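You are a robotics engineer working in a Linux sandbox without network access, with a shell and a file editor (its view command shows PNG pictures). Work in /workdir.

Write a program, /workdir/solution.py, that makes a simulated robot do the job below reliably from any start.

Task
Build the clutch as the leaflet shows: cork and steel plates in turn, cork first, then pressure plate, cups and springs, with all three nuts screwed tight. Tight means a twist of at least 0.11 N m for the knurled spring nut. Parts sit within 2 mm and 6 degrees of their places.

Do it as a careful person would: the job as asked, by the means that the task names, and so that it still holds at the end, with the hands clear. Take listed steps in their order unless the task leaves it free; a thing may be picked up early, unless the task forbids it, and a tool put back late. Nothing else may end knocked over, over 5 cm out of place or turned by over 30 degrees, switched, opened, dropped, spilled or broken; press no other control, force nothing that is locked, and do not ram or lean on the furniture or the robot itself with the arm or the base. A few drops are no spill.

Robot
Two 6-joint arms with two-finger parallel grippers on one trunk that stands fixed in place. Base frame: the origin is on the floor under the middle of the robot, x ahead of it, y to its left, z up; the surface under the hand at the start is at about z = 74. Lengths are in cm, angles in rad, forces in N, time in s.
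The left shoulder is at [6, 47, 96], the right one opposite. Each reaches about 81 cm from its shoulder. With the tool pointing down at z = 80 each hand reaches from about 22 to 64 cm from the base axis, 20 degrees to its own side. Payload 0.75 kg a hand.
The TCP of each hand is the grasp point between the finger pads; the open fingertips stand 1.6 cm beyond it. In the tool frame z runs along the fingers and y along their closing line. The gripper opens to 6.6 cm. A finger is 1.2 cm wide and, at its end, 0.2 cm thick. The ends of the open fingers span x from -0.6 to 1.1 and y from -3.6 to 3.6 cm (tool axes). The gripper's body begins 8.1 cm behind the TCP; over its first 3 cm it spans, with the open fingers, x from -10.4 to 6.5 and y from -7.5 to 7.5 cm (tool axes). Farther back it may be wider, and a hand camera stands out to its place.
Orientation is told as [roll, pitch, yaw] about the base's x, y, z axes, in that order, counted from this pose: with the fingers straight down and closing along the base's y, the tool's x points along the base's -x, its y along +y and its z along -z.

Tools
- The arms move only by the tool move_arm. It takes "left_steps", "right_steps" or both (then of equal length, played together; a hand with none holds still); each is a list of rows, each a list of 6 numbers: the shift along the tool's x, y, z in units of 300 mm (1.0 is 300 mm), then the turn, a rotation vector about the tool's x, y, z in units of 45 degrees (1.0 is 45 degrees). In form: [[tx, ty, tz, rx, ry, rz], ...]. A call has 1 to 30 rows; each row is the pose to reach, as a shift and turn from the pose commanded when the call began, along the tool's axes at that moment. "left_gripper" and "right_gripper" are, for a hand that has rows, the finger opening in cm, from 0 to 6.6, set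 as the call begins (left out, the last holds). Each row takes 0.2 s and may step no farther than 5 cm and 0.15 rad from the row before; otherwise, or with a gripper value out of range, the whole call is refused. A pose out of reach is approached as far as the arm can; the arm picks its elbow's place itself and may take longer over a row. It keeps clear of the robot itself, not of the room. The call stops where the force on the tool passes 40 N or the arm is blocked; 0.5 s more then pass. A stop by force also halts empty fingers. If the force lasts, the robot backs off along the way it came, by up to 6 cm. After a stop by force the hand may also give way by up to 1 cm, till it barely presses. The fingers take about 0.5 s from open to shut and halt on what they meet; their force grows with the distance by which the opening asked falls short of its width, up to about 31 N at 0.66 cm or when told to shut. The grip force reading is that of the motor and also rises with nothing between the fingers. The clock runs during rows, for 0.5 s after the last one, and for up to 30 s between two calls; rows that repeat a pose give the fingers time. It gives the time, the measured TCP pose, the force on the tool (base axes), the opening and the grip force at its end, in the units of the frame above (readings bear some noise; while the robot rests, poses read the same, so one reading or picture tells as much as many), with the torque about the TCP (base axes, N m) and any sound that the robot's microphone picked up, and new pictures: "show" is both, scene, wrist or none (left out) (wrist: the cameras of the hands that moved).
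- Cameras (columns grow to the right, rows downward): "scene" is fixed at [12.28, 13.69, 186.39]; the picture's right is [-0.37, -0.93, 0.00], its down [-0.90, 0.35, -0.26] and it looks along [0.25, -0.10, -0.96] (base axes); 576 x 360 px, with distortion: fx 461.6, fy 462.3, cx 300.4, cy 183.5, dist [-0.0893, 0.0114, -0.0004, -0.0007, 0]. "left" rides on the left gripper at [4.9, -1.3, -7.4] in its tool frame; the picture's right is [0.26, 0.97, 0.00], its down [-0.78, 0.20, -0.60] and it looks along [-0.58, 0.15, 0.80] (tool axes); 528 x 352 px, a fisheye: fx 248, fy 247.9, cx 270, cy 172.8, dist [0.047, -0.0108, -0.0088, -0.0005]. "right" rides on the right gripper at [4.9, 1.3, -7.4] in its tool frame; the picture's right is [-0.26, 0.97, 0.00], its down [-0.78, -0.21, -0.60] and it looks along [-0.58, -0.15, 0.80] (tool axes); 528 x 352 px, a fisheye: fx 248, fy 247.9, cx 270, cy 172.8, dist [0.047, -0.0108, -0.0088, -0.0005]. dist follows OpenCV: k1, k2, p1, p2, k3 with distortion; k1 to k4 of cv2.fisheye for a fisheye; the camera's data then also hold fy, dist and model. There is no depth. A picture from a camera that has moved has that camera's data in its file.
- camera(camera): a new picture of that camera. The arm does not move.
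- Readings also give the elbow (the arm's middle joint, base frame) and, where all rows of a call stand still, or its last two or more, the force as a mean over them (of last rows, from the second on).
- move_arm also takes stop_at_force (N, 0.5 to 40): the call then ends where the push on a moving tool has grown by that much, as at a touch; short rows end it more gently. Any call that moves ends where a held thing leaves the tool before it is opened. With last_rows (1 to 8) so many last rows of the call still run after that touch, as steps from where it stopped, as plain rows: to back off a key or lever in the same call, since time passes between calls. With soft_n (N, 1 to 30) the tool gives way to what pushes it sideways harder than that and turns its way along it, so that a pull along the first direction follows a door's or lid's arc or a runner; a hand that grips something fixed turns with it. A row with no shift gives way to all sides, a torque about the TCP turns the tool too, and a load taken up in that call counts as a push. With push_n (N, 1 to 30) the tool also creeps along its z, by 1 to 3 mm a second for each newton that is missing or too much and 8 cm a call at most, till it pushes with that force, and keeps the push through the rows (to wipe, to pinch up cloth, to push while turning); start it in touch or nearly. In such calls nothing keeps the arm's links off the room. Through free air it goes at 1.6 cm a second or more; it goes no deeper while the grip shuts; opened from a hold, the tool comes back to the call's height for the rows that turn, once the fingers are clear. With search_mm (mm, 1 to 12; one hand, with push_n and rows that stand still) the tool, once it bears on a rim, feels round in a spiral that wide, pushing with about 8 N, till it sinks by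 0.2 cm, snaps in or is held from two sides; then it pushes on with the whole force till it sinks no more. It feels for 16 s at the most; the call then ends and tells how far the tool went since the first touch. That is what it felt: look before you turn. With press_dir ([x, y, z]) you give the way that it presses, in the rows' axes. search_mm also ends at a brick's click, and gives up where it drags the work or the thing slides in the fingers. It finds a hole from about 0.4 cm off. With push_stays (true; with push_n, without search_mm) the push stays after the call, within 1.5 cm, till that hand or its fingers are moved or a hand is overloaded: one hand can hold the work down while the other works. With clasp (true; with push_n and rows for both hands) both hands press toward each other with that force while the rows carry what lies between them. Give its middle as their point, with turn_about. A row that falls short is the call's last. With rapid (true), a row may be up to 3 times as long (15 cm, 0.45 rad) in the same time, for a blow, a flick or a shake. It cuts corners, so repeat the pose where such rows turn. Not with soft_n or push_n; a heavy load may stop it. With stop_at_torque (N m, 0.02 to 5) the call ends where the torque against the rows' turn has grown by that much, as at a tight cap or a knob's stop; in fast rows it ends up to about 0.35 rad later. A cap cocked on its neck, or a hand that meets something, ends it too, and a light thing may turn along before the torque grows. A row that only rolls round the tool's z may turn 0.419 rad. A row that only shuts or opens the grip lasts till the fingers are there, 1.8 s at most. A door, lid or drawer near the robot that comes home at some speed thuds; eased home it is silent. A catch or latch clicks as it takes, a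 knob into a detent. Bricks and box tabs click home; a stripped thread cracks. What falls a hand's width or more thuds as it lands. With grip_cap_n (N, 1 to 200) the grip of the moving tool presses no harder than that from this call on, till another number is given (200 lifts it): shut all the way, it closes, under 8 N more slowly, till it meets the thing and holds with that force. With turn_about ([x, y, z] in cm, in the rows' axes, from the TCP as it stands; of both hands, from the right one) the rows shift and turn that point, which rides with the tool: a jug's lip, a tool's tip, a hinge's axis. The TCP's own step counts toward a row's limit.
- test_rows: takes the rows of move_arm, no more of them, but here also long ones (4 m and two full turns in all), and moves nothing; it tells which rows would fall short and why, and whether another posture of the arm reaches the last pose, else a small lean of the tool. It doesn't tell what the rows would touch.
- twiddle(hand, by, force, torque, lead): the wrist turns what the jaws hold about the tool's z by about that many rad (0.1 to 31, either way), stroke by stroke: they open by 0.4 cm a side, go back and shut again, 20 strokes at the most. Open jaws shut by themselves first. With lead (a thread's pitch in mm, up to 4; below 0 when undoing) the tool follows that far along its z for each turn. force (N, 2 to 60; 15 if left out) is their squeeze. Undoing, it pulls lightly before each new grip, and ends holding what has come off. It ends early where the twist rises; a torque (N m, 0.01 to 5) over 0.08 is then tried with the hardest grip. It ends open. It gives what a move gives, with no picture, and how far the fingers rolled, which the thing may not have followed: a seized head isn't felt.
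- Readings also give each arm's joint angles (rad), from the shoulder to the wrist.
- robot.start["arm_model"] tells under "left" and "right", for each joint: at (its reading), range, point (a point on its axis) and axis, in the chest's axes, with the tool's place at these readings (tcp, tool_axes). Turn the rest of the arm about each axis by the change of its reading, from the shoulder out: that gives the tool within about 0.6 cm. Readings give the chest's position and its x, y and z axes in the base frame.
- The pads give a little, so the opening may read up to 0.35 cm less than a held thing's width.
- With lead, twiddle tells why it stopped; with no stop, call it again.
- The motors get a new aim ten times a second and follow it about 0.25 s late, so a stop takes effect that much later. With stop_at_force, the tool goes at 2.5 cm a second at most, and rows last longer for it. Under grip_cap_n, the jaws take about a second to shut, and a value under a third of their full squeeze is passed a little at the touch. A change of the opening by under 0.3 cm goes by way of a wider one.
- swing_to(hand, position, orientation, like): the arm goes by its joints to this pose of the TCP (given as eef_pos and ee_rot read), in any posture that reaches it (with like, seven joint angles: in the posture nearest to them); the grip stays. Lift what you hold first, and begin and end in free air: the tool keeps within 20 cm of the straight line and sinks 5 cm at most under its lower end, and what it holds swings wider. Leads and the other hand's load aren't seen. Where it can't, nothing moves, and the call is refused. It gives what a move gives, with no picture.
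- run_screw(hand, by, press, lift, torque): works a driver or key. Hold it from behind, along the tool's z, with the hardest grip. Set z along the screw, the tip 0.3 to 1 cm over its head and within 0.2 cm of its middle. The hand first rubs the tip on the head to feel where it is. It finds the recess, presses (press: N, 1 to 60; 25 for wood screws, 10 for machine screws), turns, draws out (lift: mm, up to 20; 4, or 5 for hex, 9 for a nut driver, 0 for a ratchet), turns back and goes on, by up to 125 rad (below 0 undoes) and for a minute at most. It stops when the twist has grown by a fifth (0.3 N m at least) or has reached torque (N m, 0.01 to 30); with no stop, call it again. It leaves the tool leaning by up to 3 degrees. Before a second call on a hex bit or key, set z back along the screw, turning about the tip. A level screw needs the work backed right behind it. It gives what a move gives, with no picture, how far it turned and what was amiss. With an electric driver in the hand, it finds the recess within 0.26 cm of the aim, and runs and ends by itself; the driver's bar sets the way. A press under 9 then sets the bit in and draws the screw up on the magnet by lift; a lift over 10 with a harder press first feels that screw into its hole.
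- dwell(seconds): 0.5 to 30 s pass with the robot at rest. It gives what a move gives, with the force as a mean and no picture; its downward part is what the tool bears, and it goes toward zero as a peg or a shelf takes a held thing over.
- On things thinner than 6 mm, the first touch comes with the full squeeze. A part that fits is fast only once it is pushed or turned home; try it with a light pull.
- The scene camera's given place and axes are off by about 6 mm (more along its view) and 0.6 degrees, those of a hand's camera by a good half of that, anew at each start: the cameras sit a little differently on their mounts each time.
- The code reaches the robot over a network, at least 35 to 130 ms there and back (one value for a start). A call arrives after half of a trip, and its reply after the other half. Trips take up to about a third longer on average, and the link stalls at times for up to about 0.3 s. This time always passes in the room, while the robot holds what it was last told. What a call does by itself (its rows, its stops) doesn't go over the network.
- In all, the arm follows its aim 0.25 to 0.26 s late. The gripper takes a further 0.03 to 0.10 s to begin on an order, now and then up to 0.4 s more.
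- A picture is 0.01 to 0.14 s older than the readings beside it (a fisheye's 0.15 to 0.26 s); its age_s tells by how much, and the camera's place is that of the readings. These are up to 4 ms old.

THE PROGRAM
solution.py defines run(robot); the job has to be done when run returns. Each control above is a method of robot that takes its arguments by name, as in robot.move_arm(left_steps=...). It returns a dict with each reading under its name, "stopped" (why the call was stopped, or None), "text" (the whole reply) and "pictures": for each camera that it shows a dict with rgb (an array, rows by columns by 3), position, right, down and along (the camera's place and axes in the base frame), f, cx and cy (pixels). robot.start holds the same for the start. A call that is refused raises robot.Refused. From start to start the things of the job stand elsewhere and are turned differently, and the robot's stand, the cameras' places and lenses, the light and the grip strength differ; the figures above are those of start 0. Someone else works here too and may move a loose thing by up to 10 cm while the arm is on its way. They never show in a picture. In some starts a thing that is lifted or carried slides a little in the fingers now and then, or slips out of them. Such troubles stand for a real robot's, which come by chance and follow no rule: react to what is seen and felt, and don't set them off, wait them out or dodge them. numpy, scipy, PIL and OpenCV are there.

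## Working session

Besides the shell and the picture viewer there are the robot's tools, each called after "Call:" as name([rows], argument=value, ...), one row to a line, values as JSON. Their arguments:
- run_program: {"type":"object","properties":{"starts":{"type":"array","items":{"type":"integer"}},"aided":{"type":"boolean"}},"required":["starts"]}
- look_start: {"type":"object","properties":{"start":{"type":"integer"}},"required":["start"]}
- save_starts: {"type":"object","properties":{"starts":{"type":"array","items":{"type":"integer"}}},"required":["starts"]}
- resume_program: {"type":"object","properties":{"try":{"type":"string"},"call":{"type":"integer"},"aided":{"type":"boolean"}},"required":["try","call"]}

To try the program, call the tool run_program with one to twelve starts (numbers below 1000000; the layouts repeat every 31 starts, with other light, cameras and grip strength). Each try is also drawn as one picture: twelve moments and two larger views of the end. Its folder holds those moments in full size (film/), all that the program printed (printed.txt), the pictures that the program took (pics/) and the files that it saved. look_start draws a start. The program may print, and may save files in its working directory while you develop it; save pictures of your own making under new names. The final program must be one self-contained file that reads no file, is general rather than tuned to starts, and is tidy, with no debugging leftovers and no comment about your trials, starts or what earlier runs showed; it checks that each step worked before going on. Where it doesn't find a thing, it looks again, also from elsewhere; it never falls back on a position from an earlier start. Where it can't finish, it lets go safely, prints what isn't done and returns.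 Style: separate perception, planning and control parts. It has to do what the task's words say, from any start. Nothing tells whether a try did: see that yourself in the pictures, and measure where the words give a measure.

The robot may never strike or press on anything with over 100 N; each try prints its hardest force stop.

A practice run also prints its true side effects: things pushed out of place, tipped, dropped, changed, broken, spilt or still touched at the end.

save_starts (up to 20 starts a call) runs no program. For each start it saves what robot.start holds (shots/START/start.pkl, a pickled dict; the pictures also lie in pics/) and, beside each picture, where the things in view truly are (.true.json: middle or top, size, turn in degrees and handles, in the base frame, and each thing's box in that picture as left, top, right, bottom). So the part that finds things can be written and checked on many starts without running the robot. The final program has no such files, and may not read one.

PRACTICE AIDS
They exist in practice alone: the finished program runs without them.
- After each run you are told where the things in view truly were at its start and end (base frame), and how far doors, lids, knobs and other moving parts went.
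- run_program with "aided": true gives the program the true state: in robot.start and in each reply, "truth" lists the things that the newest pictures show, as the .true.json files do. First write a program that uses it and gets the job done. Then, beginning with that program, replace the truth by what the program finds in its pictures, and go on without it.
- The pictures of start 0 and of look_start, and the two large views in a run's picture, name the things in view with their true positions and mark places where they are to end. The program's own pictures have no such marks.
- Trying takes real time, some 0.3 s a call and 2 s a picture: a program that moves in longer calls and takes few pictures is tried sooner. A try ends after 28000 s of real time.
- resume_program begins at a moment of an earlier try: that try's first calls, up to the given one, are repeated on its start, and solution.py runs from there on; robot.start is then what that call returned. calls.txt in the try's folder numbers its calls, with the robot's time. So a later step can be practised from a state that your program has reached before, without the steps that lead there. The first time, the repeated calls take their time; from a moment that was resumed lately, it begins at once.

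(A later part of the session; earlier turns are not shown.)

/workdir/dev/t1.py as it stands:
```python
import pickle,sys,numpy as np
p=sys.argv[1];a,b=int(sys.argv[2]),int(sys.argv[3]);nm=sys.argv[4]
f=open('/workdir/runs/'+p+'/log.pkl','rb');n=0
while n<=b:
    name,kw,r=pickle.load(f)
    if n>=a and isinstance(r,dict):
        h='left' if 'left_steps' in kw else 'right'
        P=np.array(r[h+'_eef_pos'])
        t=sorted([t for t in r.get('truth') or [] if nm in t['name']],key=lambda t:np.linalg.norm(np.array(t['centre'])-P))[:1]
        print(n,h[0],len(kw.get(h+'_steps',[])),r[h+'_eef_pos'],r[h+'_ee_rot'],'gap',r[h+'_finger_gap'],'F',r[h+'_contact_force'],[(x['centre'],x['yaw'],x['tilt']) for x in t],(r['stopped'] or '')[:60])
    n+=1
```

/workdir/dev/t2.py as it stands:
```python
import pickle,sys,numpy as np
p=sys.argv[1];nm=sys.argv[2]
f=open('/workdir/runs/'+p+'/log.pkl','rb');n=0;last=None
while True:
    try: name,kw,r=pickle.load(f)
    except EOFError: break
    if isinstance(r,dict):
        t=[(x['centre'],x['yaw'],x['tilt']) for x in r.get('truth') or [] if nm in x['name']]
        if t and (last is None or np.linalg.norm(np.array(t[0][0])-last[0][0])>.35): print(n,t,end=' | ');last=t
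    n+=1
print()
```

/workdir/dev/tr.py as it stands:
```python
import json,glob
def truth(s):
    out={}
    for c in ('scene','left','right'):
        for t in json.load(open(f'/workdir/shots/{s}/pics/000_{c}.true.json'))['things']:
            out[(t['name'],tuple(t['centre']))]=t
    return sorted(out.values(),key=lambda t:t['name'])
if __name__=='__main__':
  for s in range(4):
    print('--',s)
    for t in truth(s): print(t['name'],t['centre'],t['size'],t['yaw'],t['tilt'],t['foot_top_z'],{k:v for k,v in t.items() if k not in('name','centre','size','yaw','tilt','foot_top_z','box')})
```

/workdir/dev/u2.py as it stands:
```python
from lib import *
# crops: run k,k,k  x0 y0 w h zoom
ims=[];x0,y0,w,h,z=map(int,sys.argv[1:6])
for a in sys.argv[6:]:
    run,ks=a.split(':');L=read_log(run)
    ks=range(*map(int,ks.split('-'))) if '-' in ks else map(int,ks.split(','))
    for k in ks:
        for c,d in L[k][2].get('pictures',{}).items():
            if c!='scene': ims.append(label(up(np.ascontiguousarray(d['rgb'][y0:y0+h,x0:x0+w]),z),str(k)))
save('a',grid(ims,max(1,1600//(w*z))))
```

```bash
cd /workdir && python3 dev/t1.py 023_start11 199 206 steel;python3 dev/t1.py 023_start11 86 97 steel; python3 dev/t1.py 023_start11 108 111 steel; cd dev; python3 u2.py 0 0 528 352 1 023_start11:85,87,111,200,205,206
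```

```text
199 l 2 [43.52, 17.08, 84.97] [-0.033, 0.026, -0.953] gap 1.25 F [-0.3, -0.8, 1.3] [([46.8, 19.2, 83.3], 151.0, 0)] 
200 l 3 [43.41, 17.15, 82.93] [-0.033, 0.026, -0.951] gap 1.25 F [1.6, -0.1, 0.9] [([46.7, 19.3, 81.3], 151.0, 0)] 
201 l 1 [43.5, 17.15, 82.91] [-0.031, 0.024, -0.956] gap 1.25 F [1.3, -1.1, -0.9] [([46.8, 19.3, 81.3], 151.0, 0)] 
202 l 3 [43.46, 17.14, 81.91] [-0.035, 0.029, -0.955] gap 1.25 F [0.2, 0.9, 1.5] [([46.8, 19.3, 80.3], 151.0, 0)] 
203 l 1 [43.59, 17.18, 81.71] [-0.033, 0.028, -0.953] gap 1.26 F [-0.1, -1.2, 2.3] [([46.9, 19.3, 80.1], 151.0, 0)] 
204 l 3 [43.62, 17.21, 81.69] [-0.03, 0.03, -0.953] gap 1.39 F [-1.9, 0.3, -0.3] [([47.0, 19.2, 80.0], 144.0, 3)] 
205 l 6 [43.58, 17.2, 86.15] [-0.029, 0.026, -0.953] gap 1.83 F [-0.8, 0.2, -2.1] [([47.0, 19.2, 80.0], 144.0, 3)] 
206 l 8 [45.88, 19.59, 90.12] [-0.021, 0.028, -0.539] gap 6.58 F [-0.3, 0.2, -1.9] [([47.0, 19.2, 80.0], 144.0, 3)] 
86 r 19 [32.67, -49.79, 99.85] [-0.009, -0.038, -0.019] gap 1.86 F [2.6, 0.6, 0.8] [([50.3, -20.8, 76.4], -106.0, 0)] 
87 l 19 [46.35, 23.14, 91.87] [-0.035, -0.03, -2.267] gap 3.97 F [-3.7, 2.9, 0.1] [([41.4, 2.5, 75.5], 16.0, 0)] 
88 l 12 [42.5, 7.11, 80.87] [-0.004, -0.03, 2.938] gap 3.97 F [0.6, -0.8, 0.7] [([41.4, 2.5, 75.5], 16.0, 0)] 
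89 l 5 [42.3, 7.07, 78.79] [0.004, -0.045, 2.937] gap 3.97 F [0.6, 0.0, 1.9] [([41.4, 2.5, 75.5], 16.0, 0)] 
90 l 1 [42.43, 7.15, 77.85] [0.0, -0.04, 2.936] gap 2.29 F [1.5, -1.2, 0.7] [([41.4, 2.5, 75.5], 16.0, 0)] 
91 l 3 [42.45, 7.13, 77.05] [0.0, -0.039, 2.936] gap 2.29 F [1.2, 0.4, 5.9] [([41.4, 2.5, 75.5], 16.0, 0)] 
92 l 1 [42.46, 7.13, 77.05] [0.0, -0.039, 2.936] gap 2.29 F [-2.3, 3.4, 5.2] [([41.4, 2.5, 75.5], 16.0, 0)] 
93 l 1 [42.46, 7.13, 77.05] [0.0, -0.039, 2.936] gap 2.29 F [-3.1, 2.7, 5.5] [([41.4, 2.5, 75.5], 16.0, 0)] 
94 l 1 [42.47, 7.12, 77.04] [0.002, -0.039, 2.93] gap 2.27 F [-0.6, 1.9, 9.7] [([41.4, 2.5, 75.5], 16.0, 0)] 
95 l 1 [42.47, 7.11, 77.06] [-0.002, -0.042, 2.932] gap 2.28 F [-5.4, 5.8, 9.5] [([41.4, 2.5, 75.5], 16.0, 0)] 
96 l 3 [42.41, 6.93, 77.06] [0.004, -0.04, 2.932] gap 1.25 F [-0.5, -0.9, 1.1] [([41.5, 2.2, 75.5], 19.0, 0)] 
97 l 5 [42.57, 6.77, 80.95] [0.014, -0.024, 2.936] gap 0.0 F [1.1, -0.1, 0.5] [([40.9, 1.8, 75.5], 14.0, 0)] stopped in row 4 (left hand): the held thing left the tool; 
108 l 1 [37.01, 1.15, 77.08] [-0.033, 0.021, -1.275] gap 2.27 F [-5.8, 8.8, 11.0] [([40.9, 1.8, 75.5], 14.0, 0)] 
109 l 1 [37.02, 1.15, 77.07] [-0.033, 0.021, -1.275] gap 2.26 F [-5.0, 8.3, 15.3] [([40.9, 1.8, 75.5], 14.0, 0)] 
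110 l 3 [37.32, 0.69, 77.09] [-0.026, -0.003, -1.276] gap 1.23 F [-0.9, 2.2, 0.3] [([41.1, 1.7, 75.6], 22.0, 1)] 
111 l 6 [37.15, 0.85, 81.39] [-0.035, 0.014, -1.279] gap 1.23 F [0.6, -0.2, -2.8] [([40.9, 1.8, 79.8], 22.0, 0)] 
```

View /workdir/v/a.png

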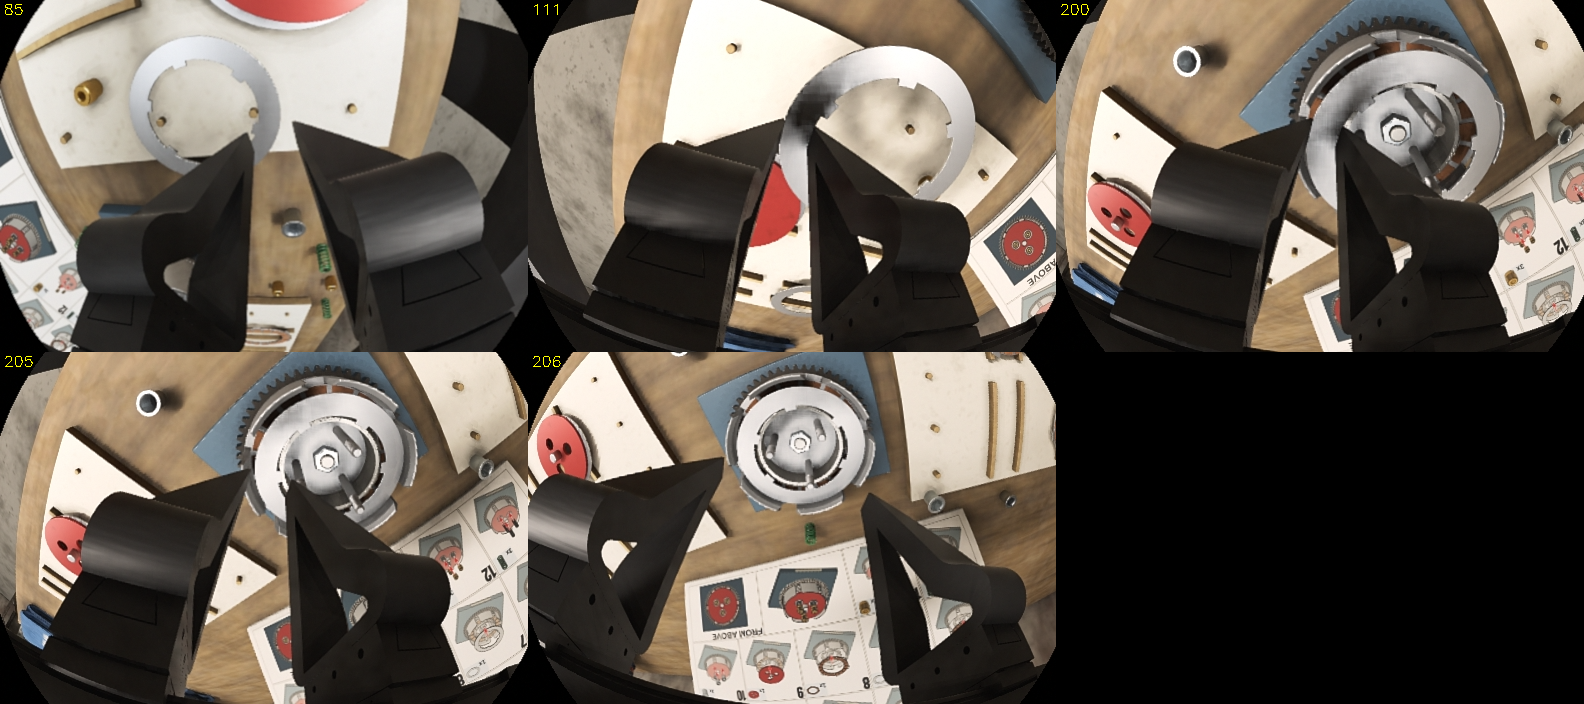

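```bash
cd /workdir && for s in 7 17; do echo == $s; grep -E "haul|MAKE|SETBACK|STOPPED|TEXT" runs/023_start$s/notes.txt | cut -c1-190 | head -22; python3 dev/t2.py 023_start$s basket | cut -c1-700; done
```

```text
== 7
[48] STOPPED stopped in row 6 (right hand): the held thing left the tool; the commanded pose is now the measured one
[48] SETBACK a part slipped out of the fingers
[127] MAKE ROOM [-4.33  1.14  0.  ]
[133] haul 0.00 [0. 0. 0. 0. 0. 0.] [0. 0. 0. 0. 0. 0.] [0.2, 0.0, 0.0] 0.53
[134] haul 0.15 [ 0.16  0.05 -0.05  0.   -0.03 -0.01] [-0.01 -0.01  0.02 -0.    0.02 -0.  ] [20.7, -13.3, -5.2] 0.53
[135] haul 0.92 [ 0.99  0.25 -0.23 -0.01 -0.   -0.01] [-0.01 -0.01  0.02 -0.01  0.03  0.  ] [17.9, -9.3, -7.2] 0.53
[136] haul 1.72 [ 1.82  0.32 -0.43 -0.    0.   -0.01] [-0.03 -0.01  0.02 -0.01  0.02 -0.  ] [20.5, -9.9, -6.7] 0.53
[137] haul 2.32 [ 2.44  0.37 -0.58 -0.01  0.01 -0.02] [-0.04 -0.01  0.03 -0.01  0.01  0.  ] [21.2, -6.8, -6.1] 0.53
[138] haul 2.95 [ 3.05  0.29 -0.72 -0.01 -0.   -0.02] [-0.06 -0.01  0.03 -0.02  0.01  0.  ] [22.4, -4.8, -6.0] 0.53
[139] haul 3.65 [ 3.69  0.05 -0.86 -0.01 -0.   -0.01] [-0.08 -0.01  0.02 -0.02  0.01  0.  ] [22.3, -2.3, -5.0] 0.53
[140] haul 4.22 [ 4.17 -0.32 -0.98 -0.01  0.   -0.01] [-0.09 -0.01  0.02 -0.03  0.01  0.  ] [21.6, 1.3, -3.7] 0.53
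[143] SETBACK the basket is not where it was
[145] MAKE ROOM [-4.2  0.   0. ]
[151] haul 0.00 [0. 0. 0. 0. 0. 0.] [0. 0. 0. 0. 0. 0.] [4.3, -3.2, 1.6] 0.58
[152] haul 0.14 [ 0.17  0.02 -0.01 -0.   -0.03 -0.01] [-0.01 -0.    0.01 -0.    0.02 -0.  ] [19.8, -12.4, -8.1] 0.58
[153] haul 0.63 [ 0.68 -0.08 -0.06 -0.   -0.02 -0.01] [-0.02 -0.    0.   -0.01  0.04  0.  ] [23.0, -11.9, -8.6] 0.58
[154] haul 1.37 [ 1.4  -0.31 -0.09 -0.    0.   -0.01] [-0.03 -0.    0.01 -0.01  0.04  0.  ] [20.4, -9.8, -10.7] 0.58
[155] haul 1.79 [ 1.81 -0.44 -0.09 -0.   -0.   -0.01] [-0.04 -0.    0.02 -0.01  0.03  0.  ] [22.8, -9.6, -6.5] 0.58
[156] haul 2.64 [ 2.6  -0.77 -0.19 -0.    0.   -0.01] [-0.05  0.    0.01 -0.02  0.03  0.  ] [16.4, -2.8, -6.2] 0.58
[157] haul 3.20 [ 3.11 -1.01 -0.21 -0.    0.   -0.01] [-0.06  0.    0.02 -0.02  0.02 -0.  ] [20.0, -3.2, -3.8] 0.58
[158] haul 3.65 [ 3.52 -1.2  -0.21 -0.01  0.   -0.02] [-0.08  0.    0.02 -0.03  0.01  0.  ] [16.7, 0.8, -3.7] 0.58
[159] haul 3.67 [ 3.55 -1.19 -0.22 -0.01 -0.01 -0.01] [-0.09  0.01  0.02 -0.04  0.01  0.  ] [17.2, 4.9, 6.5] 0.58
0 [([52.8, 13.7, 78.3], 27.0, 0)] | 135 [([52.2, 14.3, 78.3], 30.0, 0)] | 136 [([51.5, 14.6, 78.3], 31.0, 0)] | 137 [([51.0, 14.9, 78.3], 32.0, 0)] | 138 [([50.5, 15.1, 78.3], 33.0, 0)] | 139 [([49.9, 15.1, 78.3], 34.0, 0)] | 140 [([49.3, 15.1, 78.3], 34.0, 0)] | 153 [([48.8, 15.2, 78.3], 34.0, 0)] | 154 [([48.2, 15.3, 78.3], 34.0, 0)] | 155 [([47.8, 15.4, 78.3], 34.0, 0)] | 156 [([47.1, 15.5, 78.3], 34.0, 2)] | 157 [([46.5, 15.5, 78.3], 34.0, 2)] | 158 [([46.1, 15.5, 78.3], 35.0, 2)] | 
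== 17
[44] haul 0.00 [0. 0. 0. 0. 0. 0.] [0. 0. 0. 0. 0. 0.] [-0.6, -0.2, -0.3] 0.52
[45] haul 0.12 [ 0.13 -0.   -0.12  0.01 -0.01  0.01] [ 0.01 -0.02  0.03  0.01  0.   -0.01] [18.5, 14.3, -5.9] 0.52
[46] haul 0.66 [ 0.72  0.02 -0.55  0.01 -0.01  0.01] [ 0.02 -0.01  0.01  0.    0.02 -0.  ] [19.3, 14.8, -4.4] 0.52
[47] haul 0.92 [ 0.95  0.07 -0.76  0.01  0.    0.01] [ 0.04 -0.01  0.02  0.01  0.02 -0.  ] [19.8, 11.9, -6.2] 0.52
[48] haul 1.27 [ 1.21  0.25 -0.96  0.01  0.    0.01] [ 0.05 -0.01  0.02 -0.    0.01  0.  ] [20.2, 8.5, -4.1] 0.52
[49] haul 1.40 [ 1.3   0.3  -1.05  0.01  0.    0.01] [ 0.07 -0.01  0.02  0.    0.    0.  ] [22.0, 8.0, -5.2] 0.52
[50] haul 1.65 [ 1.42  0.5  -1.16  0.01 -0.    0.01] [ 0.09 -0.01  0.02  0.01  0.01 -0.  ] [17.2, 2.7, -2.6] 0.52
[51] haul 1.83 [ 1.47  0.68 -1.21  0.01 -0.    0.01] [ 0.11 -0.01  0.02  0.01  0.01  0.  ] [18.7, -0.3, -3.7] 0.52
[52] haul 2.07 [ 1.59  0.87 -1.3   0.01 -0.    0.01] [ 0.12 -0.    0.02  0.02  0.01 -0.  ] [22.0, 0.1, -3.2] 0.52
[53] STOPPED stopped in row 4 (right hand): the arm was blocked; the commanded pose is now the measured one
[53] TEXT stops so far: 1
[54] TEXT stops so far: 1
[54] SETBACK stopped in row 4 (right hand): the arm was blocked; the commanded pose is now the measured one
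[55] TEXT stops so far: 1
[56] TEXT stops so far: 1
[57] TEXT stops so far: 1
[58] TEXT stops so far: 1
[59] TEXT stops so far: 1
[60] TEXT stops so far: 1
[60] haul 0.00 [0. 0. 0. 0. 0. 0.] [0. 0. 0. 0. 0. 0.] [-1.9, 0.8, -0.3] 0.57
[61] TEXT stops so far: 1
[61] haul 0.13 [ 0.16 -0.03 -0.15  0.01 -0.02  0.01] [ 0.01 -0.01  0.01 -0.    0.02  0.  ] [16.5, 13.6, -6.6] 0.57
0 [([55.4, -0.5, 78.3], -93.0, 0)] | 46 [([54.9, -1.0, 78.3], -95.0, 0)] | 48 [([54.4, -1.2, 78.3], -95.0, 0)] | 50 [([54.0, -1.3, 78.3], -95.0, 0)] | 52 [([53.6, -1.2, 78.3], -94.0, 0)] | 62 [([52.9, -1.6, 78.3], -95.0, 0)] | 63 [([52.6, -1.8, 78.3], -95.0, 0)] | 67 [([52.1, -1.8, 78.3], -95.0, 0)] | 69 [([51.5, -1.7, 78.3], -94.0, 0)] | 79 [([51.2, -2.0, 78.3], -96.0, 0)] | 94 [([50.6, -2.5, 78.3], -98.0, 0)] | 95 [([50.3, -2.8, 78.3], -99.0, 0)] | 99 [([49.8, -2.8, 78.3], -99.0, 0)] | 110 [([49.3, -3.1, 78.3], -100.0, 0)] | 111 [([49.0, -3.3, 78.3], -101.0, 0)] | 115 [([48.6, -3.4, 78.3], -101.0, 0)] | 116 [([48.1, -3.2, 78.3], -101.0, 0)] | 
```

```bash
cd /workdir && cat dev/p1.py; cat dev/p3.py; python3 dev/t2.py 023_start5 basket; grep -E "MOVE spring cup|MAKE|  basket|^\[14[0-5]\] basket" runs/023_start7/notes.txt | sed -n '/\[12[0-9]\]/,/\[146\]/p' | cut -c1-160
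```

```text
from lib import *
from tr import truth
import time
def scene_of(s):
    S=pickle.load(open('/workdir/shots/%d/start.pkl'%s,'rb'));sc=Scene(S);T=truth(s);cal=sc.calibration
    for h in SIDES:
        assert sc.spot_tray(Shot(h,cal.linkage[h].joints(read_tool(S,h)),S[h+'_finger_gap'],S['pictures'][h]))
    C=np.array([t['centre'] for t in T if t['name']=='cork plate']).mean(0);tl=sc.trays['left'].pose
    d=np.r_[C[:2]-tl[:2,3],0]
    for t in sc.trays.values(): t.pose=shifted(t.pose,d)
    for h in SIDES: cal.errors[h][:9]*=0
    sc.leaflet=Thing(Leaflet(),sc.middle()@flat_pose(18.5,0,0))
    for t in T:
        if 'basket' in t['name']: sc.basket=Thing(Basket(),flat_pose(*t['centre'][:2],TABLE,t['yaw']*DEG));continue
        sh=KIND[t['name']]();z=t['foot_top_z']
        if isinstance(sh,Plate): P=flat_pose(*t['centre'][:2],(z[0]+sh.thick if t['tilt']<3 else t['centre'][2]-.4),(t['yaw']+{CorkPlate:0,SteelPlate:30,PressurePlate:-30}[type(sh)])*DEG)
        elif t['tilt']>45: P=flat_pose(*t['centre'][:2],sc.support(np.array(t['centre'])),t['yaw']*DEG)@sh.rests()[2]
        else: P=flat_pose(*t['centre'])
        sc.parts.append(Thing(sh,P))
    sc.basket_home=sc.basket.pose[:3,3]
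    return sc
def sim(s):
    sc=scene_of(s);pl=Planner(sc,Space(sc));out=[];t0=time.process_time()
    for seat in seats(Basket()):
        o=''
        if isinstance(seat.shape,Plate) and os.environ.get('SMALL'):
            sc.parts.remove(of_kind(sc.parts,seat.shape)[0]) if of_kind(sc.parts,seat.shape) else 0;sc.basket.shape.mounted.append(Thing(seat.shape,seat.pose));continue
        for k in range(6):
            known=of_kind(sc.parts,seat.shape)
            if not known: break
            free=[p for p in known if not sc.lying_on(p)]
            if not free:
                lid=sc.lying_on(known[0])[0];m=pl.aside(lid);o+='A(%.1f)'%m.cost
                if m.hand is None: sc.parts.remove(known[0]);break
                lid.pose=m.place;continue
            plan,part=min([(pl.to_seat(p,seat),p) for p in free],key=lambda o:o[0].cost)
            if plan.move.hand is None and 'D' not in o:
                d=pl.making_room(part)
                if d is not None:
                    h,T=pl.stud_grip(d);o+='D%s%s%.0f'%(d[:2].round(1),h[0],180-lean_of(T)/DEG);sc.basket.pose=shifted(sc.basket.pose,d);continue
            if plan.move.hand is None: o+='NONE%s'%part.pose[:3,3].round(0);sc.parts.remove(part);break
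            o+='%s%s%.0f:%.1f'%('~' if is_lying(part.pose) else '',plan.move.hand[0],plan.move.hold.lean/DEG,plan.cost)
            if plan.last: sc.parts.remove(part);break
            o+='>' if plan.move.place[2,3]>76.4 or isinstance(seat.shape,Sleeve) else '_>';part.pose=plan.move.place
        sc.basket.shape.mounted.append(Thing(seat.shape,seat.pose))
        if isinstance(seat.shape,Nut):
            h=pl.nut_hand(seat);o+=' [%s %.0f/%.0f %.1f]'%(h[0],180-lean_of(pl.nut_grip(h,seat))/DEG,180-lean_of(pl.nut_grip(h,seat,.65))/DEG,pl.nut_stroke(h,seat))
        out.append(seat.shape.name.split()[0 if isinstance(seat.shape,Plate) else -1][:2]+' '+o)
    print(s,sc.basket.pose[:2,3],'cpu %.0f'%(time.process_time()-t0),' | '.join(out),flush=True)
if __name__=='__main__':
    for s in sys.argv[1:]: sim(int(s))
from p1 import *
def why(s,x,y):
    sc=scene_of(s);sp=Space(sc);pl=Planner(sc,sp);part=min(sc.parts,key=lambda p:np.hypot(p.pose[0,3]-x,p.pose[1,3]-y))
    print(s,part.shape.name,tell(part.pose),'basket',tell(sc.basket.pose),'in basket',apply(inverse(sc.basket.pose),part.pose[:3,3]),'leaf',apply(inverse(sc.leaflet.pose),part.pose[:3,3]))
    for h in SIDES:
        for hold in (end_holds if os.environ.get("END") else holds)(part.shape):
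            R=[]
            for t in turns(part.shape):
                tool=part.pose@t@hold.tool
                if np.isfinite(pl.reach_cost(h,tool)):
                    P=apply(tool,HAND_BODY);g=sp.gaps(P,[part]);R.append((g.min(),sp.gaps(apply(tool,finger_points(hold.width+ROOM)),[part]).min(),*HAND_BODY[g.argmin()],*P[g.argmin()]))
            if R: print('  ',h,'%.0f'%(hold.lean/DEG),len(R),np.array(max(R,key=lambda r:min(r[0]-.7,r[1]+.35))))
for a in sys.argv[1:]: why(*map(int,a.split(',')))
0 [([44.9, 9.3, 78.3], -172.0, 0)] | 241 [([44.4, 9.5, 78.3], -175.0, 0)] | 331 [([44.1, 9.8, 78.3], -174.0, 0)] | 348 [([44.0, 10.2, 78.3], -173.0, 0)] | 428 [([43.7, 10.4, 78.3], -173.0, 0)] | 
[122]   basket 0.47 202 [53.71 14.13 74.07] yaw 27.5 lean 0.1 ('TRUE', [52.8, 13.7, 78.3], 27.0, 0)
[127]   basket 0.47 240 [53.74 14.07 73.97] yaw 27.5 lean 0.2 ('TRUE', [52.8, 13.7, 78.3], 27.0, 0)
[127] MOVE spring cup inf None None True [66.91  9.79 74.99] yaw 0.0 lean 0.1
[127] MAKE ROOM [-4.33  1.14  0.  ]
[128]   basket 0.52 195 [53.71 14.03 73.98] yaw 27.6 lean 0.2 ('TRUE', [52.8, 13.7, 78.3], 27.0, 0)
[143] basket [49.7  15.67 73.98] yaw 146.8 lean 0.6 0.2803704126196927
[143]   basket 0.30 198 [49.66 15.7  74.05] yaw 26.4 lean 0.4 ('TRUE', [49.3, 15.1, 78.3], 34.0, 0)
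[145] basket [50.06 15.34 74.07] yaw 34.4 lean 0.3 0.46782716404958147
[145] MOVE spring cup inf None None True [66.91  9.79 74.99] yaw 0.0 lean 0.1
[145] MAKE ROOM [-4.2  0.   0. ]
[146]   basket 0.46 204 [50.17 15.37 73.94] yaw 34.3 lean 0.2 ('TRUE', [49.3, 15.1, 78.3], 34.0, 0)
```

```bash
cd /workdir && python3 dev/t1.py 023_start5 236 242 basket | cut -c1-150;python3 dev/t1.py 023_start5 326 331 basket | cut -c1-150; sed -n '/^\[237\]/,/^\[241\]/p' runs/023_start5/notes.txt | cut -c1-150; cd dev; python3 p3.py 7,66,9
```

```text
236 l 13 [44.25, 7.51, 83.36] [-0.003, -0.038, 2.906] gap 1.36 F [-3.0, 1.3, 1.0] [([44.6, 9.4, 78.3], -174.0, 0)] 
237 l 3 [44.6, 7.37, 83.39] [0.002, -0.023, 2.901] gap 2.55 F [1.8, -3.3, -1.9] [([44.6, 9.4, 78.3], -174.0, 0)] 
238 l 13 [44.98, 7.52, 83.68] [0.021, -0.002, 1.773] gap 2.55 F [3.3, -4.4, -1.2] [([44.6, 9.4, 78.3], -174.0, 0)] 
239 l 1 [44.66, 7.78, 83.56] [0.032, -0.015, 1.798] gap 2.55 F [3.2, -4.2, -0.7] [([44.6, 9.4, 78.3], -174.0, 0)] 
240 l 3 [44.68, 7.81, 83.57] [0.032, -0.017, 1.806] gap 1.36 F [5.3, -5.3, -0.2] [([44.6, 9.4, 78.3], -174.0, 0)] 
241 l 13 [44.28, 7.54, 83.56] [0.0, -0.042, 2.894] gap 1.36 F [3.4, -3.4, 0.2] [([44.4, 9.5, 78.3], -175.0, 0)] 
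242 l 3 [44.26, 7.58, 83.57] [0.0, -0.044, 2.89] gap 2.57 F [2.6, -3.7, -0.1] [([44.4, 9.5, 78.3], -175.0, 0)] 
326 l 13 [45.5, 11.08, 83.94] [-0.002, -0.005, 2.969] gap 1.38 F [5.3, -4.4, 0.5] [([44.2, 9.7, 78.3], -175.0, 0)] 
327 l 3 [45.54, 11.24, 83.96] [-0.002, -0.009, 2.962] gap 2.58 F [1.8, -1.2, -0.6] [([44.2, 9.7, 78.3], -175.0, 0)] 
328 l 13 [45.72, 11.3, 84.08] [0.003, -0.007, 1.824] gap 2.58 F [1.8, -2.2, -0.5] [([44.2, 9.7, 78.3], -175.0, 0)] 
329 l 1 [45.76, 11.41, 83.89] [0.0, -0.007, 1.871] gap 2.58 F [3.8, -3.0, -0.4] [([44.2, 9.7, 78.3], -175.0, 0)] 
330 l 3 [45.75, 11.42, 83.86] [0.0, -0.005, 1.873] gap 1.36 F [4.1, -3.4, -0.5] [([44.2, 9.7, 78.3], -175.0, 0)] 
331 l 13 [45.43, 11.19, 83.78] [-0.009, -0.007, 2.978] gap 1.37 F [3.1, -2.6, 1.3] [([44.1, 9.8, 78.3], -174.0, 0)] 
7 spring cup [66.   9.4 75. ] yaw 0.0 lean 0.0 basket [52.8 13.7 74. ] yaw 27.0 lean 0.0 in basket [ 9.81 -9.82  1.  ] leaf [-11.03  -4.43   1.  ]
   left -62 1 [-3.29 -0.15 -2.9   7.5  -8.   54.65 14.06 77.44]
   left -54 4 [-1.95 -0.08 -2.9   7.5  -8.   54.8  13.79 78.78]
   left -48 3 [-1.12  0.02 -2.9   7.5  -9.5  54.42 14.46 80.75]
   left -42 2 [ -1.38   0.44  -8.     2.3  -10.    54.67  17.48  78.74]
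   left -36 2 [ -0.6    1.12 -10.5    2.3  -10.    53.5   18.65  78.69]
   left 36 2 [-1.33  1.36  6.6  -2.9  -7.6  56.65 14.65 79.4 ]
   left 42 3 [-1.79  1.26  6.6  -2.9  -7.6  56.43 14.87 78.3 ]
   left 48 4 [-1.04  0.63  2.9  -7.5  -9.5  54.62 14.11 81.19]
   left 54 4 [-1.47  0.24  2.9  -7.5  -8.   54.98 13.49 79.26]
   left 62 1 [-2.76  0.1   2.9  -7.5  -8.   54.79 13.82 77.97]
```

```bash
cd /workdir && grep -E "MOVE|ASIDE|SETBACK|IMPASSE|gap [0-9.]+ of|identify|SEAT|STOPPED|put miss|sight|MAKE" runs/023_start7/notes.txt | awk '/SEAT/{f=1} f' | cut -c1-170 | sed 's/lean /l/; s/ plate//; s/TRUE//g; s/want .* lean 0.0//' | awk '{n=substr($1,2)+0} n<70||n>158' | head -40;  python3 dev/t2.py 023_start7 pressure
```

```text
[39] SEAT pressure sim 156 real 238
[39] ASIDE steel 4.89 right
[41] sight steel [52.76 -9.52 76.35] yaw -14.0 l0.3 0.60 273 [ 0.04 -0.1  -0.14] ('', [51.7, -9.7, 76.4], -104.0, 0)
[42] sight steel [52.77 -9.55 76.39] yaw -14.0 l0.3 0.61 241 [ 0.01 -0.03  0.04] ('', [51.7, -9.7, 76.4], -104.0, 0)
[47] gap 1.23 of 1.3450000000000002 [-0.13 -0.16 -0.25  0.  ]
[48] STOPPED stopped in row 6 (right hand): the held thing left the tool; the commanded pose is now the measured one
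[48] SETBACK a part slipped out of the fingers
[52] MOVE pressure 4.29 right 30 False [ 60.53 -13.78  76.44] yaw -42.9 l9.1
[53] sight pressure [ 60.59 -13.99  76.51] yaw -40.2 l9.0 0.82 140 [ 0.06 -0.2   0.06] ('', [59.4, -14.3, 77.0], 110.0, 9)
[54] sight pressure [ 60.58 -13.99  76.51] yaw -40.2 l9.1 0.76 141 [-0.02 -0.    0.  ] ('', [59.4, -14.3, 77.0], 110.0, 9)
[58] gap 1.18 of 1.2 [0.04 0.06 0.13 0.  ]
[65] put miss [-0.09 -0.11 -0.11  0.  ]
[67] sight pressure [49.74 -3.6  76.53] yaw 0.1 l5.0 0.83 138 [-0.11  0.08 -0.15] ('', [48.7, -3.9, 77.1], 150.0, 5)
[67] MOVE pressure 1.88 left 30 True [49.74 -3.6  76.53] yaw 0.1 l5.0
[69] sight pressure [49.65 -3.55 76.66] yaw -0.1 l4.8 0.73 134 [-0.09  0.05  0.13] ('', [48.7, -3.9, 77.1], 150.0, 5)
[162] STOPPED stopped in row 4 (left hand): the arm was blocked; the commanded pose is now the measured one
[163] SETBACK stopped in row 4 (left hand): the arm was blocked; the commanded pose is now the measured one
[164] MOVE spring cup 1.42 left 42 True [66.91  9.79 74.99] yaw 0.0 l0.1
[165] sight spring cup [66.89  9.79 75.1 ] yaw 0.0 l0.3 0.70 68 [-0.02  0.    0.1 ] ('', [66.0, 9.4, 75.0], 15.0, 0)
[166] sight spring cup [66.78  9.38 74.9 ] yaw 0.0 l0.2 0.09 80 [-0.11 -0.41 -0.2 ] ('', [74.9, 10.9, 75.0], 10.0, 0)
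[166] SETBACK the spring cup is not where it was
[169] identify spring cup [55.07  3.62 76.33] yaw -100.7 l82.1 0.27 64 ('', [45.3, 13.6, 79.6], -125.0, 0)
[170] identify spring cup [69.85  2.66 76.31] yaw -96.2 l82.3 0.22 66 ('', [74.9, 10.9, 75.0], 10.0, 0)
[172] identify spring cup [54.69  3.77 76.31] yaw -100.7 l82.1 0.25 64 ('', [45.3, 13.6, 79.6], -125.0, 0)
[173] identify spring cup [70.04  2.75 76.32] yaw -95.5 l82.2 0.20 66 ('', [74.9, 10.9, 75.0], 10.0, 0)
[175] identify spring cup [71.5  -5.98 74.91] yaw -92.8 l82.1 0.34 64 ('', [74.9, 10.9, 75.0], 10.0, 0)
[177] identify spring cup [ 48.99 -10.32  76.33] yaw 95.7 l82.1 0.37 64 ('', [45.3, 13.6, 79.6], -125.0, 0)
[178] identify spring cup [69.84  0.54 76.33] yaw -103.7 l82.2 0.22 78 ('', [74.9, 10.9, 75.0], 10.0, 0)
[179] identify spring cup [ 65.11 -11.57  76.37] yaw 0.0 l0.2 0.27 64 ('', [74.9, 10.9, 75.0], 10.0, 0)
[181] identify spring cup [59.94 28.04 76.32] yaw 77.6 l82.2 0.25 64 ('', [44.9, 17.2, 79.6], 55.0, 0)
[190] identify spring cup [66.74 56.11 76.25] yaw -91.5 l82.2 0.39 62 ('', [44.9, 17.2, 79.6], 55.0, 0)
[191] identify spring cup [36.84  6.7  74.89] yaw 2.4 l82.3 0.29 64 ('', [45.3, 13.6, 79.6], -125.0, 0)
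[192] identify spring cup [52.83  5.66 74.89] yaw -106.1 l82.1 0.20 64 ('', [45.3, 13.6, 79.6], -125.0, 0)
[193] identify spring cup [45.2   7.04 74.9 ] yaw 36.8 l82.2 0.43 66 ('', [45.3, 13.6, 79.6], -125.0, 0)
[194] identify spring cup [64.59 30.4  76.28] yaw 73.0 l82.1 0.29 64 ('', [74.9, 10.9, 75.0], 10.0, 0)
[205] identify spring cup [39.8  21.66 75.  ] yaw 0.0 l0.1 0.19 64 ('', [44.9, 17.2, 79.6], 55.0, 0)
[206] identify spring cup [45.1   7.   74.92] yaw 41.1 l82.2 0.38 66 ('', [45.3, 13.6, 79.6], -125.0, 0)
[208] identify spring cup [ 56.25 -28.63  76.32] yaw -90.4 l82.5 0.37 66 ('', [74.9, 10.9, 75.0], 10.0, 0)
[209] identify spring cup [45.73  1.71 76.35] yaw -27.7 l82.1 0.22 64 ('', [45.3, 13.6, 79.6], -125.0, 0)
[210] identify spring cup [52.54  1.29 76.36] yaw -176.1 l82.1 0.26 82 ('', [45.3, 13.6, 79.6], -125.0, 0)
0 [([59.4, -14.1, 77.0], 107.0, 9)] | 59 [([59.2, -14.5, 81.2], 110.0, 9)] | 60 [([49.1, -4.4, 81.6], 150.0, 1)] | 61 [([48.5, -4.4, 78.0], 150.0, 1)] | 62 [([48.6, -4.1, 77.6], 150.0, 0)] | 66 [([48.7, -3.9, 77.1], 150.0, 5)] | 76 [([48.8, -3.8, 81.5], 150.0, 5)] | 77 [([52.9, 13.4, 87.1], 148.0, 1)] | 78 [([52.6, 13.8, 85.1], 147.0, 0)] | 79 [([52.6, 13.8, 83.9], 147.0, 0)] | 81 [([52.9, 13.7, 81.8], 148.0, 1)] | 82 [([52.9, 13.6, 81.2], 148.0, 2)] | 87 [([52.9, 13.7, 80.8], 148.0, 0)] | 135 [([52.2, 14.2, 80.8], 150.0, 0)] | 136 [([51.6, 14.6, 80.8], 152.0, 0)] | 137 [([51.1, 14.9, 80.8], 153.0, 0)] | 138 [([50.6, 15.0, 80.8], 154.0, 0)] | 139 [([49.9, 15.1, 80.8], 155.0, 0)] | 140 [([49.3, 15.0, 80.8], 155.0, 0)] | 153 [([48.9, 15.3, 80.8], 156.0, 0)] | 154 [([48.2, 15.4, 80.8], 156.0, 0)] | 156 [([47.0, 15.5, 80.8], 155.0, 2)] | 157 [([46.5, 15.5, 80.8], 156.0, 2)] | 158 [([46.1, 15.5, 80.8], 156.0, 2)] | 
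```

```bash
cd /workdir && grep -E "MOVE|ASIDE|SETBACK|IMPASSE|gap [0-9.]+ of|identify pr|SEAT|STOPPED|held|STOCK|basket" runs/023_start30/notes.txt | cut -c1-170 | sed 's/lean /l/; s/ plate//; s/TRUE//g' | tail -14;  grep -E "MOVE knurled|MAKE|IMPASSE" runs/023_start21/notes.txt | cut -c1-170; sed -n 1,75p src/b_shapes.py | grep -v '^$' | head -5; grep -n "^class\|^def \|    def " src/b_shapes.py src/c_vision.py | cut -d: -f3- | tr -s ' ' | tr '\n' ';' | sed 's/def //g; s/self, //g; s/self//g' | cut -c1-4000
```

```text
[6] basket [50.9  13.01 74.12] yaw -87.8 l0.4 0.5668020284343385
[34] STOCK [('nut', 1)]
[34] SEAT pressure sim 130 real 183
[34] MOVE pressure inf right 0 True [ 58.64 -16.65  76.41] yaw 52.0 l8.9
[42] gap 1.21 of 1.2 [-0.18 -0.13 -0.1   0.  ]
[43] held [ 0.01 -0.02  0.01 -0.36 -0.31 -0.19] 0.78 120 gap 1.21 [ 58.5  -16.67  80.87] yaw -67.6 l9.7 ('', [58.3, -16.5, 81.3], 82.0, 10)
[43] SETBACK the pressure does not fit in as it is held
[44] IMPASSE there is no place to set the pressure down
[354] MAKE ROOM None
[354] IMPASSE the nut cannot be taken from where it lies
# --------------------------------------------------------------------------
# Perception: the shapes of things, as the edges that an eye sees of them
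#
# edges(eye) gives points, tangents and whether each is in sight, all in the
# thing's own frame.
arc(radius, height, count, start=0.0, end=2 * np.pi, centre=(0, 0)):;line(start, end, count):;joined(pieces):;repeated(pieces, count):;rectangle(low, high, height, count):;flanks(eye, radius, low, high, count, centre=(0, 0)):;sight_at(points, eye, height):;everything(edges):;screened(screens, place, points, eye):;class Thing:; __init__(shape, place):;class Screened:; __init__(shape, place, screens, camera):; edges(eye):;class Fingertips:; __init__(gap):; corners(side, rise):; edges(eye):; hulls():;class Tray:; __init__(side):; bounds():; slots():; rails():; pegs():; rests():; distance(points):; outline():; edges(eye):;class Leaflet:; board():; corners():; hulls():; edges(eye):; distance(points):;class Part:; hides(points, eye):; hulls():; extent():;class Plate(Part):; bottom():; outline():; distance(points):;class CorkPlate(Plate):; edges(eye):;class SteelPlate(Plate):; edges(eye):;class PressurePlate(Plate):; holes():; outline():; distance(points):; edges(eye):;class Basket:; __init__():; level():; studs():; outline():; hulls():; off_slot(points):; distance(points):; close_distance(points, but=None):; stud_edges(eye, lowest):; wall_edges():; solid(points):; hides(points, eye):; edges(eye):;class Sleeve(Part):; top():; bottom():; rests():; edges(eye):; distance(points):;class Cup(Sleeve):; profile():;class Spring(Sleeve):; profile():;class Nut(Sleeve):; profile():;class Picture:; __init__(data, camera):; distorted(angle):; pixels(points):; project(points):; rays(pixels):; on_level(pixels, height):; eye_in(frame):; hide(hull, margin=3):; shows(pixels):; edge_directions(blur):;class LevelView:; __init__(picture, centre, reach, pitch):; matches(outline, yaws, blur, count):; blobs(tints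):;tones_of(colour):;likeness(tones, tint):;peaks_of(scores, radius, count):;median_of(maps):;edge_directions(slope_x, slope_y, free, faint, blur):;sample(image, pixels, method=cv2.INTER_LINEAR):;disc(radius):;edge_scores(picture, shape, poses, blur=1.5):;slid(start, reach, spacing, yaws=(0.0,)):;edge_offsets(picture, place, points, tangents, spread):;doubt(shift, rise, lean, spin):;in_axes(information, rotation):;fit_shape(picture, shape, guess, prior, spreads=(2.5, 2, 1.5, 1, 0.8, 0.7), start=None):;find_fingertips(picture, tool, gap):;merit(fit):;find_tray(picture, tray, centre, reach):;find_leaflet(picture, leaflet, guess):;turned_fit(picture, shape, guess, prior):;find_plates(picture, shape, centre, reach, count, prior):;nearby_fit(picture, shape, guess, prior, reach=0.6):;filling(picture, shape, place):;all_round(picture, shape, place):;step_across(picture, place, radius, height):;is_lying(place):;best_slid(picture, shape, guess, reach, spacing):;resting_fit(picture, shape, start):;is_there(picture, shape, fit):;find_sleeve(picture, shape, feet):; worth(fit):;find_basket(picture, basket, centre, reach):;
```

```bash
cd /workdir && sed -n '/^def edge_scores/,$p' src/c_vision.py | grep -v '^$'
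```

```text
def edge_scores(picture, shape, poses, blur=1.5):
    """How well a shape's edges match the picture at each of some poses close to each other."""
    poses = np.asarray(poses)
    points, tangents, seen = shape.edges(picture.eye_in(poses[len(poses) // 2]))
    keep = np.flatnonzero(seen)[::1 + seen.sum() // 260]
    points, tangents, scores = points[keep].astype(np.float32), tangents[keep].astype(np.float32), []
    for local in np.array_split((inverse(picture.camera) @ poses).astype(np.float32), 1 + len(poses) // 300):
        turns = local[:, :3, :3].transpose(0, 2, 1)
        places = points @ turns + local[:, None, :3, 3]
        pixels = picture.pixels(places)
        x, y = np.moveaxis(picture.pixels(places + 0.02 * tangents @ turns) - pixels, -1, 0)
        field = sample(picture.edge_directions(blur), pixels)
        match = (field[..., 0] * (y * y - x * x) - field[..., 1] * 2 * x * y) / (x * x + y * y + 1e-9)
        scores.append(match.sum(axis=1) / (picture.shows(pixels).sum(axis=1) + 0.25 * len(keep)))
    return np.concatenate(scores)
def slid(start, reach, spacing, yaws=(0.0,)):
    """Poses on a level grid round a pose, each turned about its own z by the yaws."""
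    count = int(round(reach / spacing))
    shifts = np.arange(-count, count + 1) * spacing
    turned = np.array([start @ pose(rot_z(yaw)) for yaw in yaws])
    poses = np.tile(turned, (len(shifts), len(shifts), 1, 1, 1))
    poses[..., 0, 3] += shifts[:, None, None]
    poses[..., 1, 3] += shifts[None, :, None]
    return poses.reshape(-1, 4, 4)
def edge_offsets(picture, place, points, tangents, spread):
    """Looks across each model edge for the picture's edges.
    Gives the offsets in pixels, their weights, how the offsets answer a step of the
    shape, and how well each point is borne out where it stands.
    """
    local = inverse(picture.camera) @ place
    places = apply(local, points)
    pixels = picture.pixels(places)
    motion = np.stack([(picture.pixels(places + 1e-3 * local[:3, k]) - pixels) / 1e-3 for k in range(3)], -1)
    along = unit(np.einsum("nij,nj->ni", motion, tangents))
    across = np.c_[along[:, 1], -along[:, 0]]
    pull = np.einsum("ni,nij->nj", across, motion)
    reach = 2.5 * spread + 1.5
    offsets = np.linspace(-reach, reach, 2 * int(min(reach / 0.5, max(12, reach))) + 1)
    probes = pixels[:, None] + offsets[None, :, None] * across[:, None]
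    slope_x, slope_y = sample(picture.slope_x, probes), sample(picture.slope_y, probes)
    normal = np.linalg.norm(slope_x * across[:, :1, None] + slope_y * across[:, 1:, None], axis=2)
    skew = np.linalg.norm(slope_x * along[:, :1, None] + slope_y * along[:, 1:, None], axis=2)
    before, here, after = normal[:, :-2], normal[:, 1:-1], normal[:, 2:]
    peak = (here > before) & (here >= after) & picture.shows(probes)[:, 1:-1]
    nudge = np.clip(0.5 * (after - before) / np.maximum(2 * here - before - after, 1e-6), -0.5, 0.5)
    found = offsets[1:-1] + nudge * (offsets[1] - offsets[0])
    strength = peak * np.maximum(here ** 2 - 3 * skew[:, 1:-1] ** 2, 0)
    strength /= strength + picture.faint ** 2 + 0.1 * strength.max(axis=1, keepdims=True)
    chance = strength * np.exp(-0.5 * (found / spread) ** 2)
    total = chance.sum(axis=1) + 1e-9
    mean = (chance * found).sum(axis=1) / total
    variance = (chance * found ** 2).sum(axis=1) / total - mean ** 2
    weight = total / (total + 0.25) / (variance + 0.15 + 0.1 * spread ** 2)
    borne = (strength * np.exp(-0.5 * (found / 0.7) ** 2)).max(axis=1)
    return mean, weight, np.c_[pull, np.cross(points, pull)], borne
def doubt(shift, rise, lean, spin):
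    """Information matrix of a guessed pose from its spreads in cm and degrees."""
    return np.diag(1 / np.array([shift, shift, rise, lean * DEG, lean * DEG, spin * DEG]) ** 2)
def in_axes(information, rotation):
    """An information matrix for a frame whose axes are the columns of a rotation."""
    both = np.kron(np.eye(2), rotation)
    return both.T @ information @ both
def fit_shape(picture, shape, guess, prior, spreads=(2.5, 2, 1.5, 1, 0.8, 0.7), start=None):
    """Draws a shape onto the picture's edges; `prior` tells how far the guess is trusted."""
    place = guess if start is None else start
    for spread in spreads:
        points, tangents, seen = shape.edges(picture.eye_in(place))
        seen = seen & picture.shows(picture.project(apply(place, points)))
        if seen.sum() < 8:
            return Fit(guess, np.zeros((6, 6)), 0.0, 0)
        for _ in range(2):
            offset, weight, answer, borne = edge_offsets(picture, place, points[seen], tangents[seen], spread)
            weighted = 0.15 * answer.T * weight
            information = weighted @ answer
            step = np.linalg.solve(information + prior, weighted @ offset + prior @ step_between(place, guess))
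            place = place @ step_pose(step)
    return Fit(place, information, borne.mean(), int(seen.sum()))
def find_fingertips(picture, tool, gap):
    """Fits the fingertips near where the tool is thought to be."""
    shape, shifts = Fingertips(gap), np.arange(-0.8, 0.81, 0.1)
    poses = tool @ np.array([pose(None, shift) for shift in itertools.product(shifts, shifts, shifts[2::3])])
    return fit_shape(picture, shape, tool, doubt(0.3, 0.3, 0.35, 0.35),
                     start=poses[np.argmax(edge_scores(picture, shape, poses, 2))])
def merit(fit):
    """How surely a fit shows its shape: well borne out along much of its edges."""
    return fit.support * fit.count / (fit.count + 25)
def find_tray(picture, tray, centre, reach):
    """Looks for a tray near a point on the table; the camera's pose may be far off."""
    view = LevelView(picture, centre + tray.top * UP, reach + tray.size, 0.4)
    matches = view.matches(tray.outline(), np.arange(-20, 21, 4) * DEG, 0.7, 2)
    return max((fit_shape(picture, tray, raised(place, -tray.top), doubt(2, 2, 4, 3), WIDE_SPREADS)
                for _, place in matches), key=merit)
def find_leaflet(picture, leaflet, guess):
    poses = slid(guess, 16, 1.0, np.arange(-16, 17, 4) * DEG)
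    best = np.argsort(-edge_scores(picture, leaflet, poses, 4))[:40:8]
    return max((fit_shape(picture, leaflet, poses[k], doubt(2, 0.3, 0.5, 3), WIDE_SPREADS) for k in best), key=merit)
def turned_fit(picture, shape, guess, prior):
    """Fits a round shape whose centre is about known but not its turn."""
    period = 2 * np.pi / shape.symmetry
    poses = slid(guess, 0.2, 0.2, np.arange(-period / 2, period / 2, 3 * DEG))
    start = poses[np.argmax(edge_scores(picture, shape, poses, 1.0))]
    return fit_shape(picture, shape, start, prior)
def find_plates(picture, shape, centre, reach, count, prior):
    """Fits of a kind of plate that lies about level with a point and within reach of it."""
    view = LevelView(picture, centre, reach + 6, 0.16)
    return [turned_fit(picture, shape, place, prior)
            for score, place in view.matches(shape.outline(), [0.0], 0.16, count) if score > 0.12]
def nearby_fit(picture, shape, guess, prior, reach=0.6):
    """Fits a shape that lies close to a guess."""
    poses = slid(guess, reach, 0.15, (-2 * DEG, 0, 2 * DEG))
    return fit_shape(picture, shape, guess, prior, start=poses[np.argmax(edge_scores(picture, shape, poses))])
def filling(picture, shape, place):
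    """How much a small part's outline is filled with its tint, and how much the tint lies just outside it."""
    steps = np.arange(-2.6, 2.61, 0.2)
    sight = unit(place[:3, 3] - picture.camera[:3, 3])
    across = unit(np.cross(sight, picture.camera[:3, 0]))
    plane = (place[:3, 3] + steps[:, None, None] * across + steps[:, None] * np.cross(sight, across)).reshape(-1, 3)
    rays = plane[:, None] + steps[4:-4:2, None] * unit(plane - picture.camera[:3, 3])[:, None]
    depth = cylinder_distance(apply(inverse(place), rays), shape.radius, shape.bottom, shape.top).min(axis=1)
    pixels = picture.project(plane)
    like, shown = likeness(tones_of(sample(picture.colour, pixels)), shape.tint), picture.shows(pixels)
    return [np.sum(like[zone & shown]) / (np.sum(zone & shown) + 1) for zone in (
        depth < -0.05, (depth > 0.15) & (depth < 0.5))]
def all_round(picture, shape, place):
    """How well the weakest third of a small part's outline is borne out."""
    points, tangents, seen = shape.edges(picture.eye_in(place))
    pixels = picture.project(apply(place, points))
    seen = seen & picture.shows(pixels)
    if seen.sum() < 15:
        return 0.0
    x, y = (pixels[seen] - picture.project(place[:3, 3])).T
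    share = np.exp(5 * np.cos(np.arctan2(y, x)[:, None] - np.arange(12) * np.pi / 6) - 5)
    sectors = edge_offsets(picture, place, points[seen], tangents[seen], 0.8)[3] @ share / (share.sum(axis=0) + 0.5)
    return np.sort(sectors[share.sum(axis=0) > 1])[:4].mean()
def step_across(picture, place, radius, height):
    """How much the lightness of a round body changes across a circle on it."""
    x, y, _ = picture.eye_in(place)
    arcs = [arc(radius, height + shift, 16, np.arctan2(y, x) - 1.1, np.arctan2(y, x) + 1.1)[0] for shift in (-0.17, 0.17)]
    below, above = (tones_of(sample(picture.colour, picture.project(apply(place, points))))[:, 0] for points in arcs)
    return np.abs(above - below).mean()
def is_lying(place):
    return abs(place[2, 2]) < 0.7
def best_slid(picture, shape, guess, reach, spacing):
    """The score and the pose of the best match of a shape within reach of a guess."""
    poses = slid(guess, reach, spacing)
    scores = edge_scores(picture, shape, poses, 1.2)
    return scores.max(), poses[np.argmax(scores)]
def resting_fit(picture, shape, start):
    """Fits a small part that rests about as given."""
    prior = in_axes(doubt(0.4, 0.12, 0.5, 6 if is_lying(start) else 0.5), start[:3, :3])
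    return fit_shape(picture, shape, start, prior, (1.5, 1, 0.8, 0.7))
def is_there(picture, shape, fit):
    """Whether a fit truly shows a part."""
    if isinstance(shape, Plate):
        return merit(fit) > 0.4
    note('   there', shape.name, '%.2f %.2f %.2f' % (fit.support, all_round(picture, shape, fit.pose), filling(picture, shape, fit.pose)[0]))
    return (filling(picture, shape, fit.pose)[0] > 0.55
            and all_round(picture, shape, fit.pose) > (0.23 if isinstance(shape, Cup) else 0.1))
def find_sleeve(picture, shape, feet):
    """Fits a small part that stands or lies in any way near one of some points."""
    def worth(fit):
        inside, outside = filling(picture, shape, fit.pose)
        return (0.5 * fit.support + 0.5 * all_round(picture, shape, fit.pose) + 0.3 * (inside - outside)
                + 0.04 * fit.pose[2, 2])
    starts = [best_slid(picture, shape, shifted(rest, foot), 1.8, 0.15) for foot in feet for rest in shape.rests()]
    starts.sort(key=lambda start: -start[0] - (not is_lying(start[1])))
    fit = max((resting_fit(picture, shape, start) for _, start in starts[:8 + 2 * len(feet)]), key=worth)
    if isinstance(shape, Nut) and is_lying(fit.pose):
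        steps = [step_across(picture, fit.pose, shape.collar, side * shape.shoulder) for side in (1, -1)]
        fit = resting_fit(picture, shape, fit.pose @ pose(rot_x(np.pi * np.argmax(steps))))
    return fit
def find_basket(picture, basket, centre, reach):
    """Looks for the basket near a point on the table: first for its blue base, then for its wall."""
    view = LevelView(picture, centre + basket.base_top * UP, reach + 8, 0.4)
    blue = view.free * (view.colour[..., 2] > 1.2 * view.colour[..., 0] + 4)
    around = cv2.filter2D(blue, -1, disc(9.5 / view.pitch), borderType=cv2.BORDER_CONSTANT)
    base = view.points[around >= 0.9 * around.max()].mean(axis=0)
    view = LevelView(picture, np.array([*base[:2], TABLE + basket.wall_top]), 11, 0.16)
    fits = [turned_fit(picture, basket, raised(place, -basket.wall_top), doubt(0.6, 0.5, 1, 3))
            for _, place in view.matches(basket.outline(), [0.0], 0.16, 3)]
    best = max(fits, key=merit)
    return max((fit_shape(picture, basket, best.pose @ pose(rot_z(k * np.pi / 3)), doubt(0.6, 0.5, 1, 3))
                for k in range(6)), key=merit)
```

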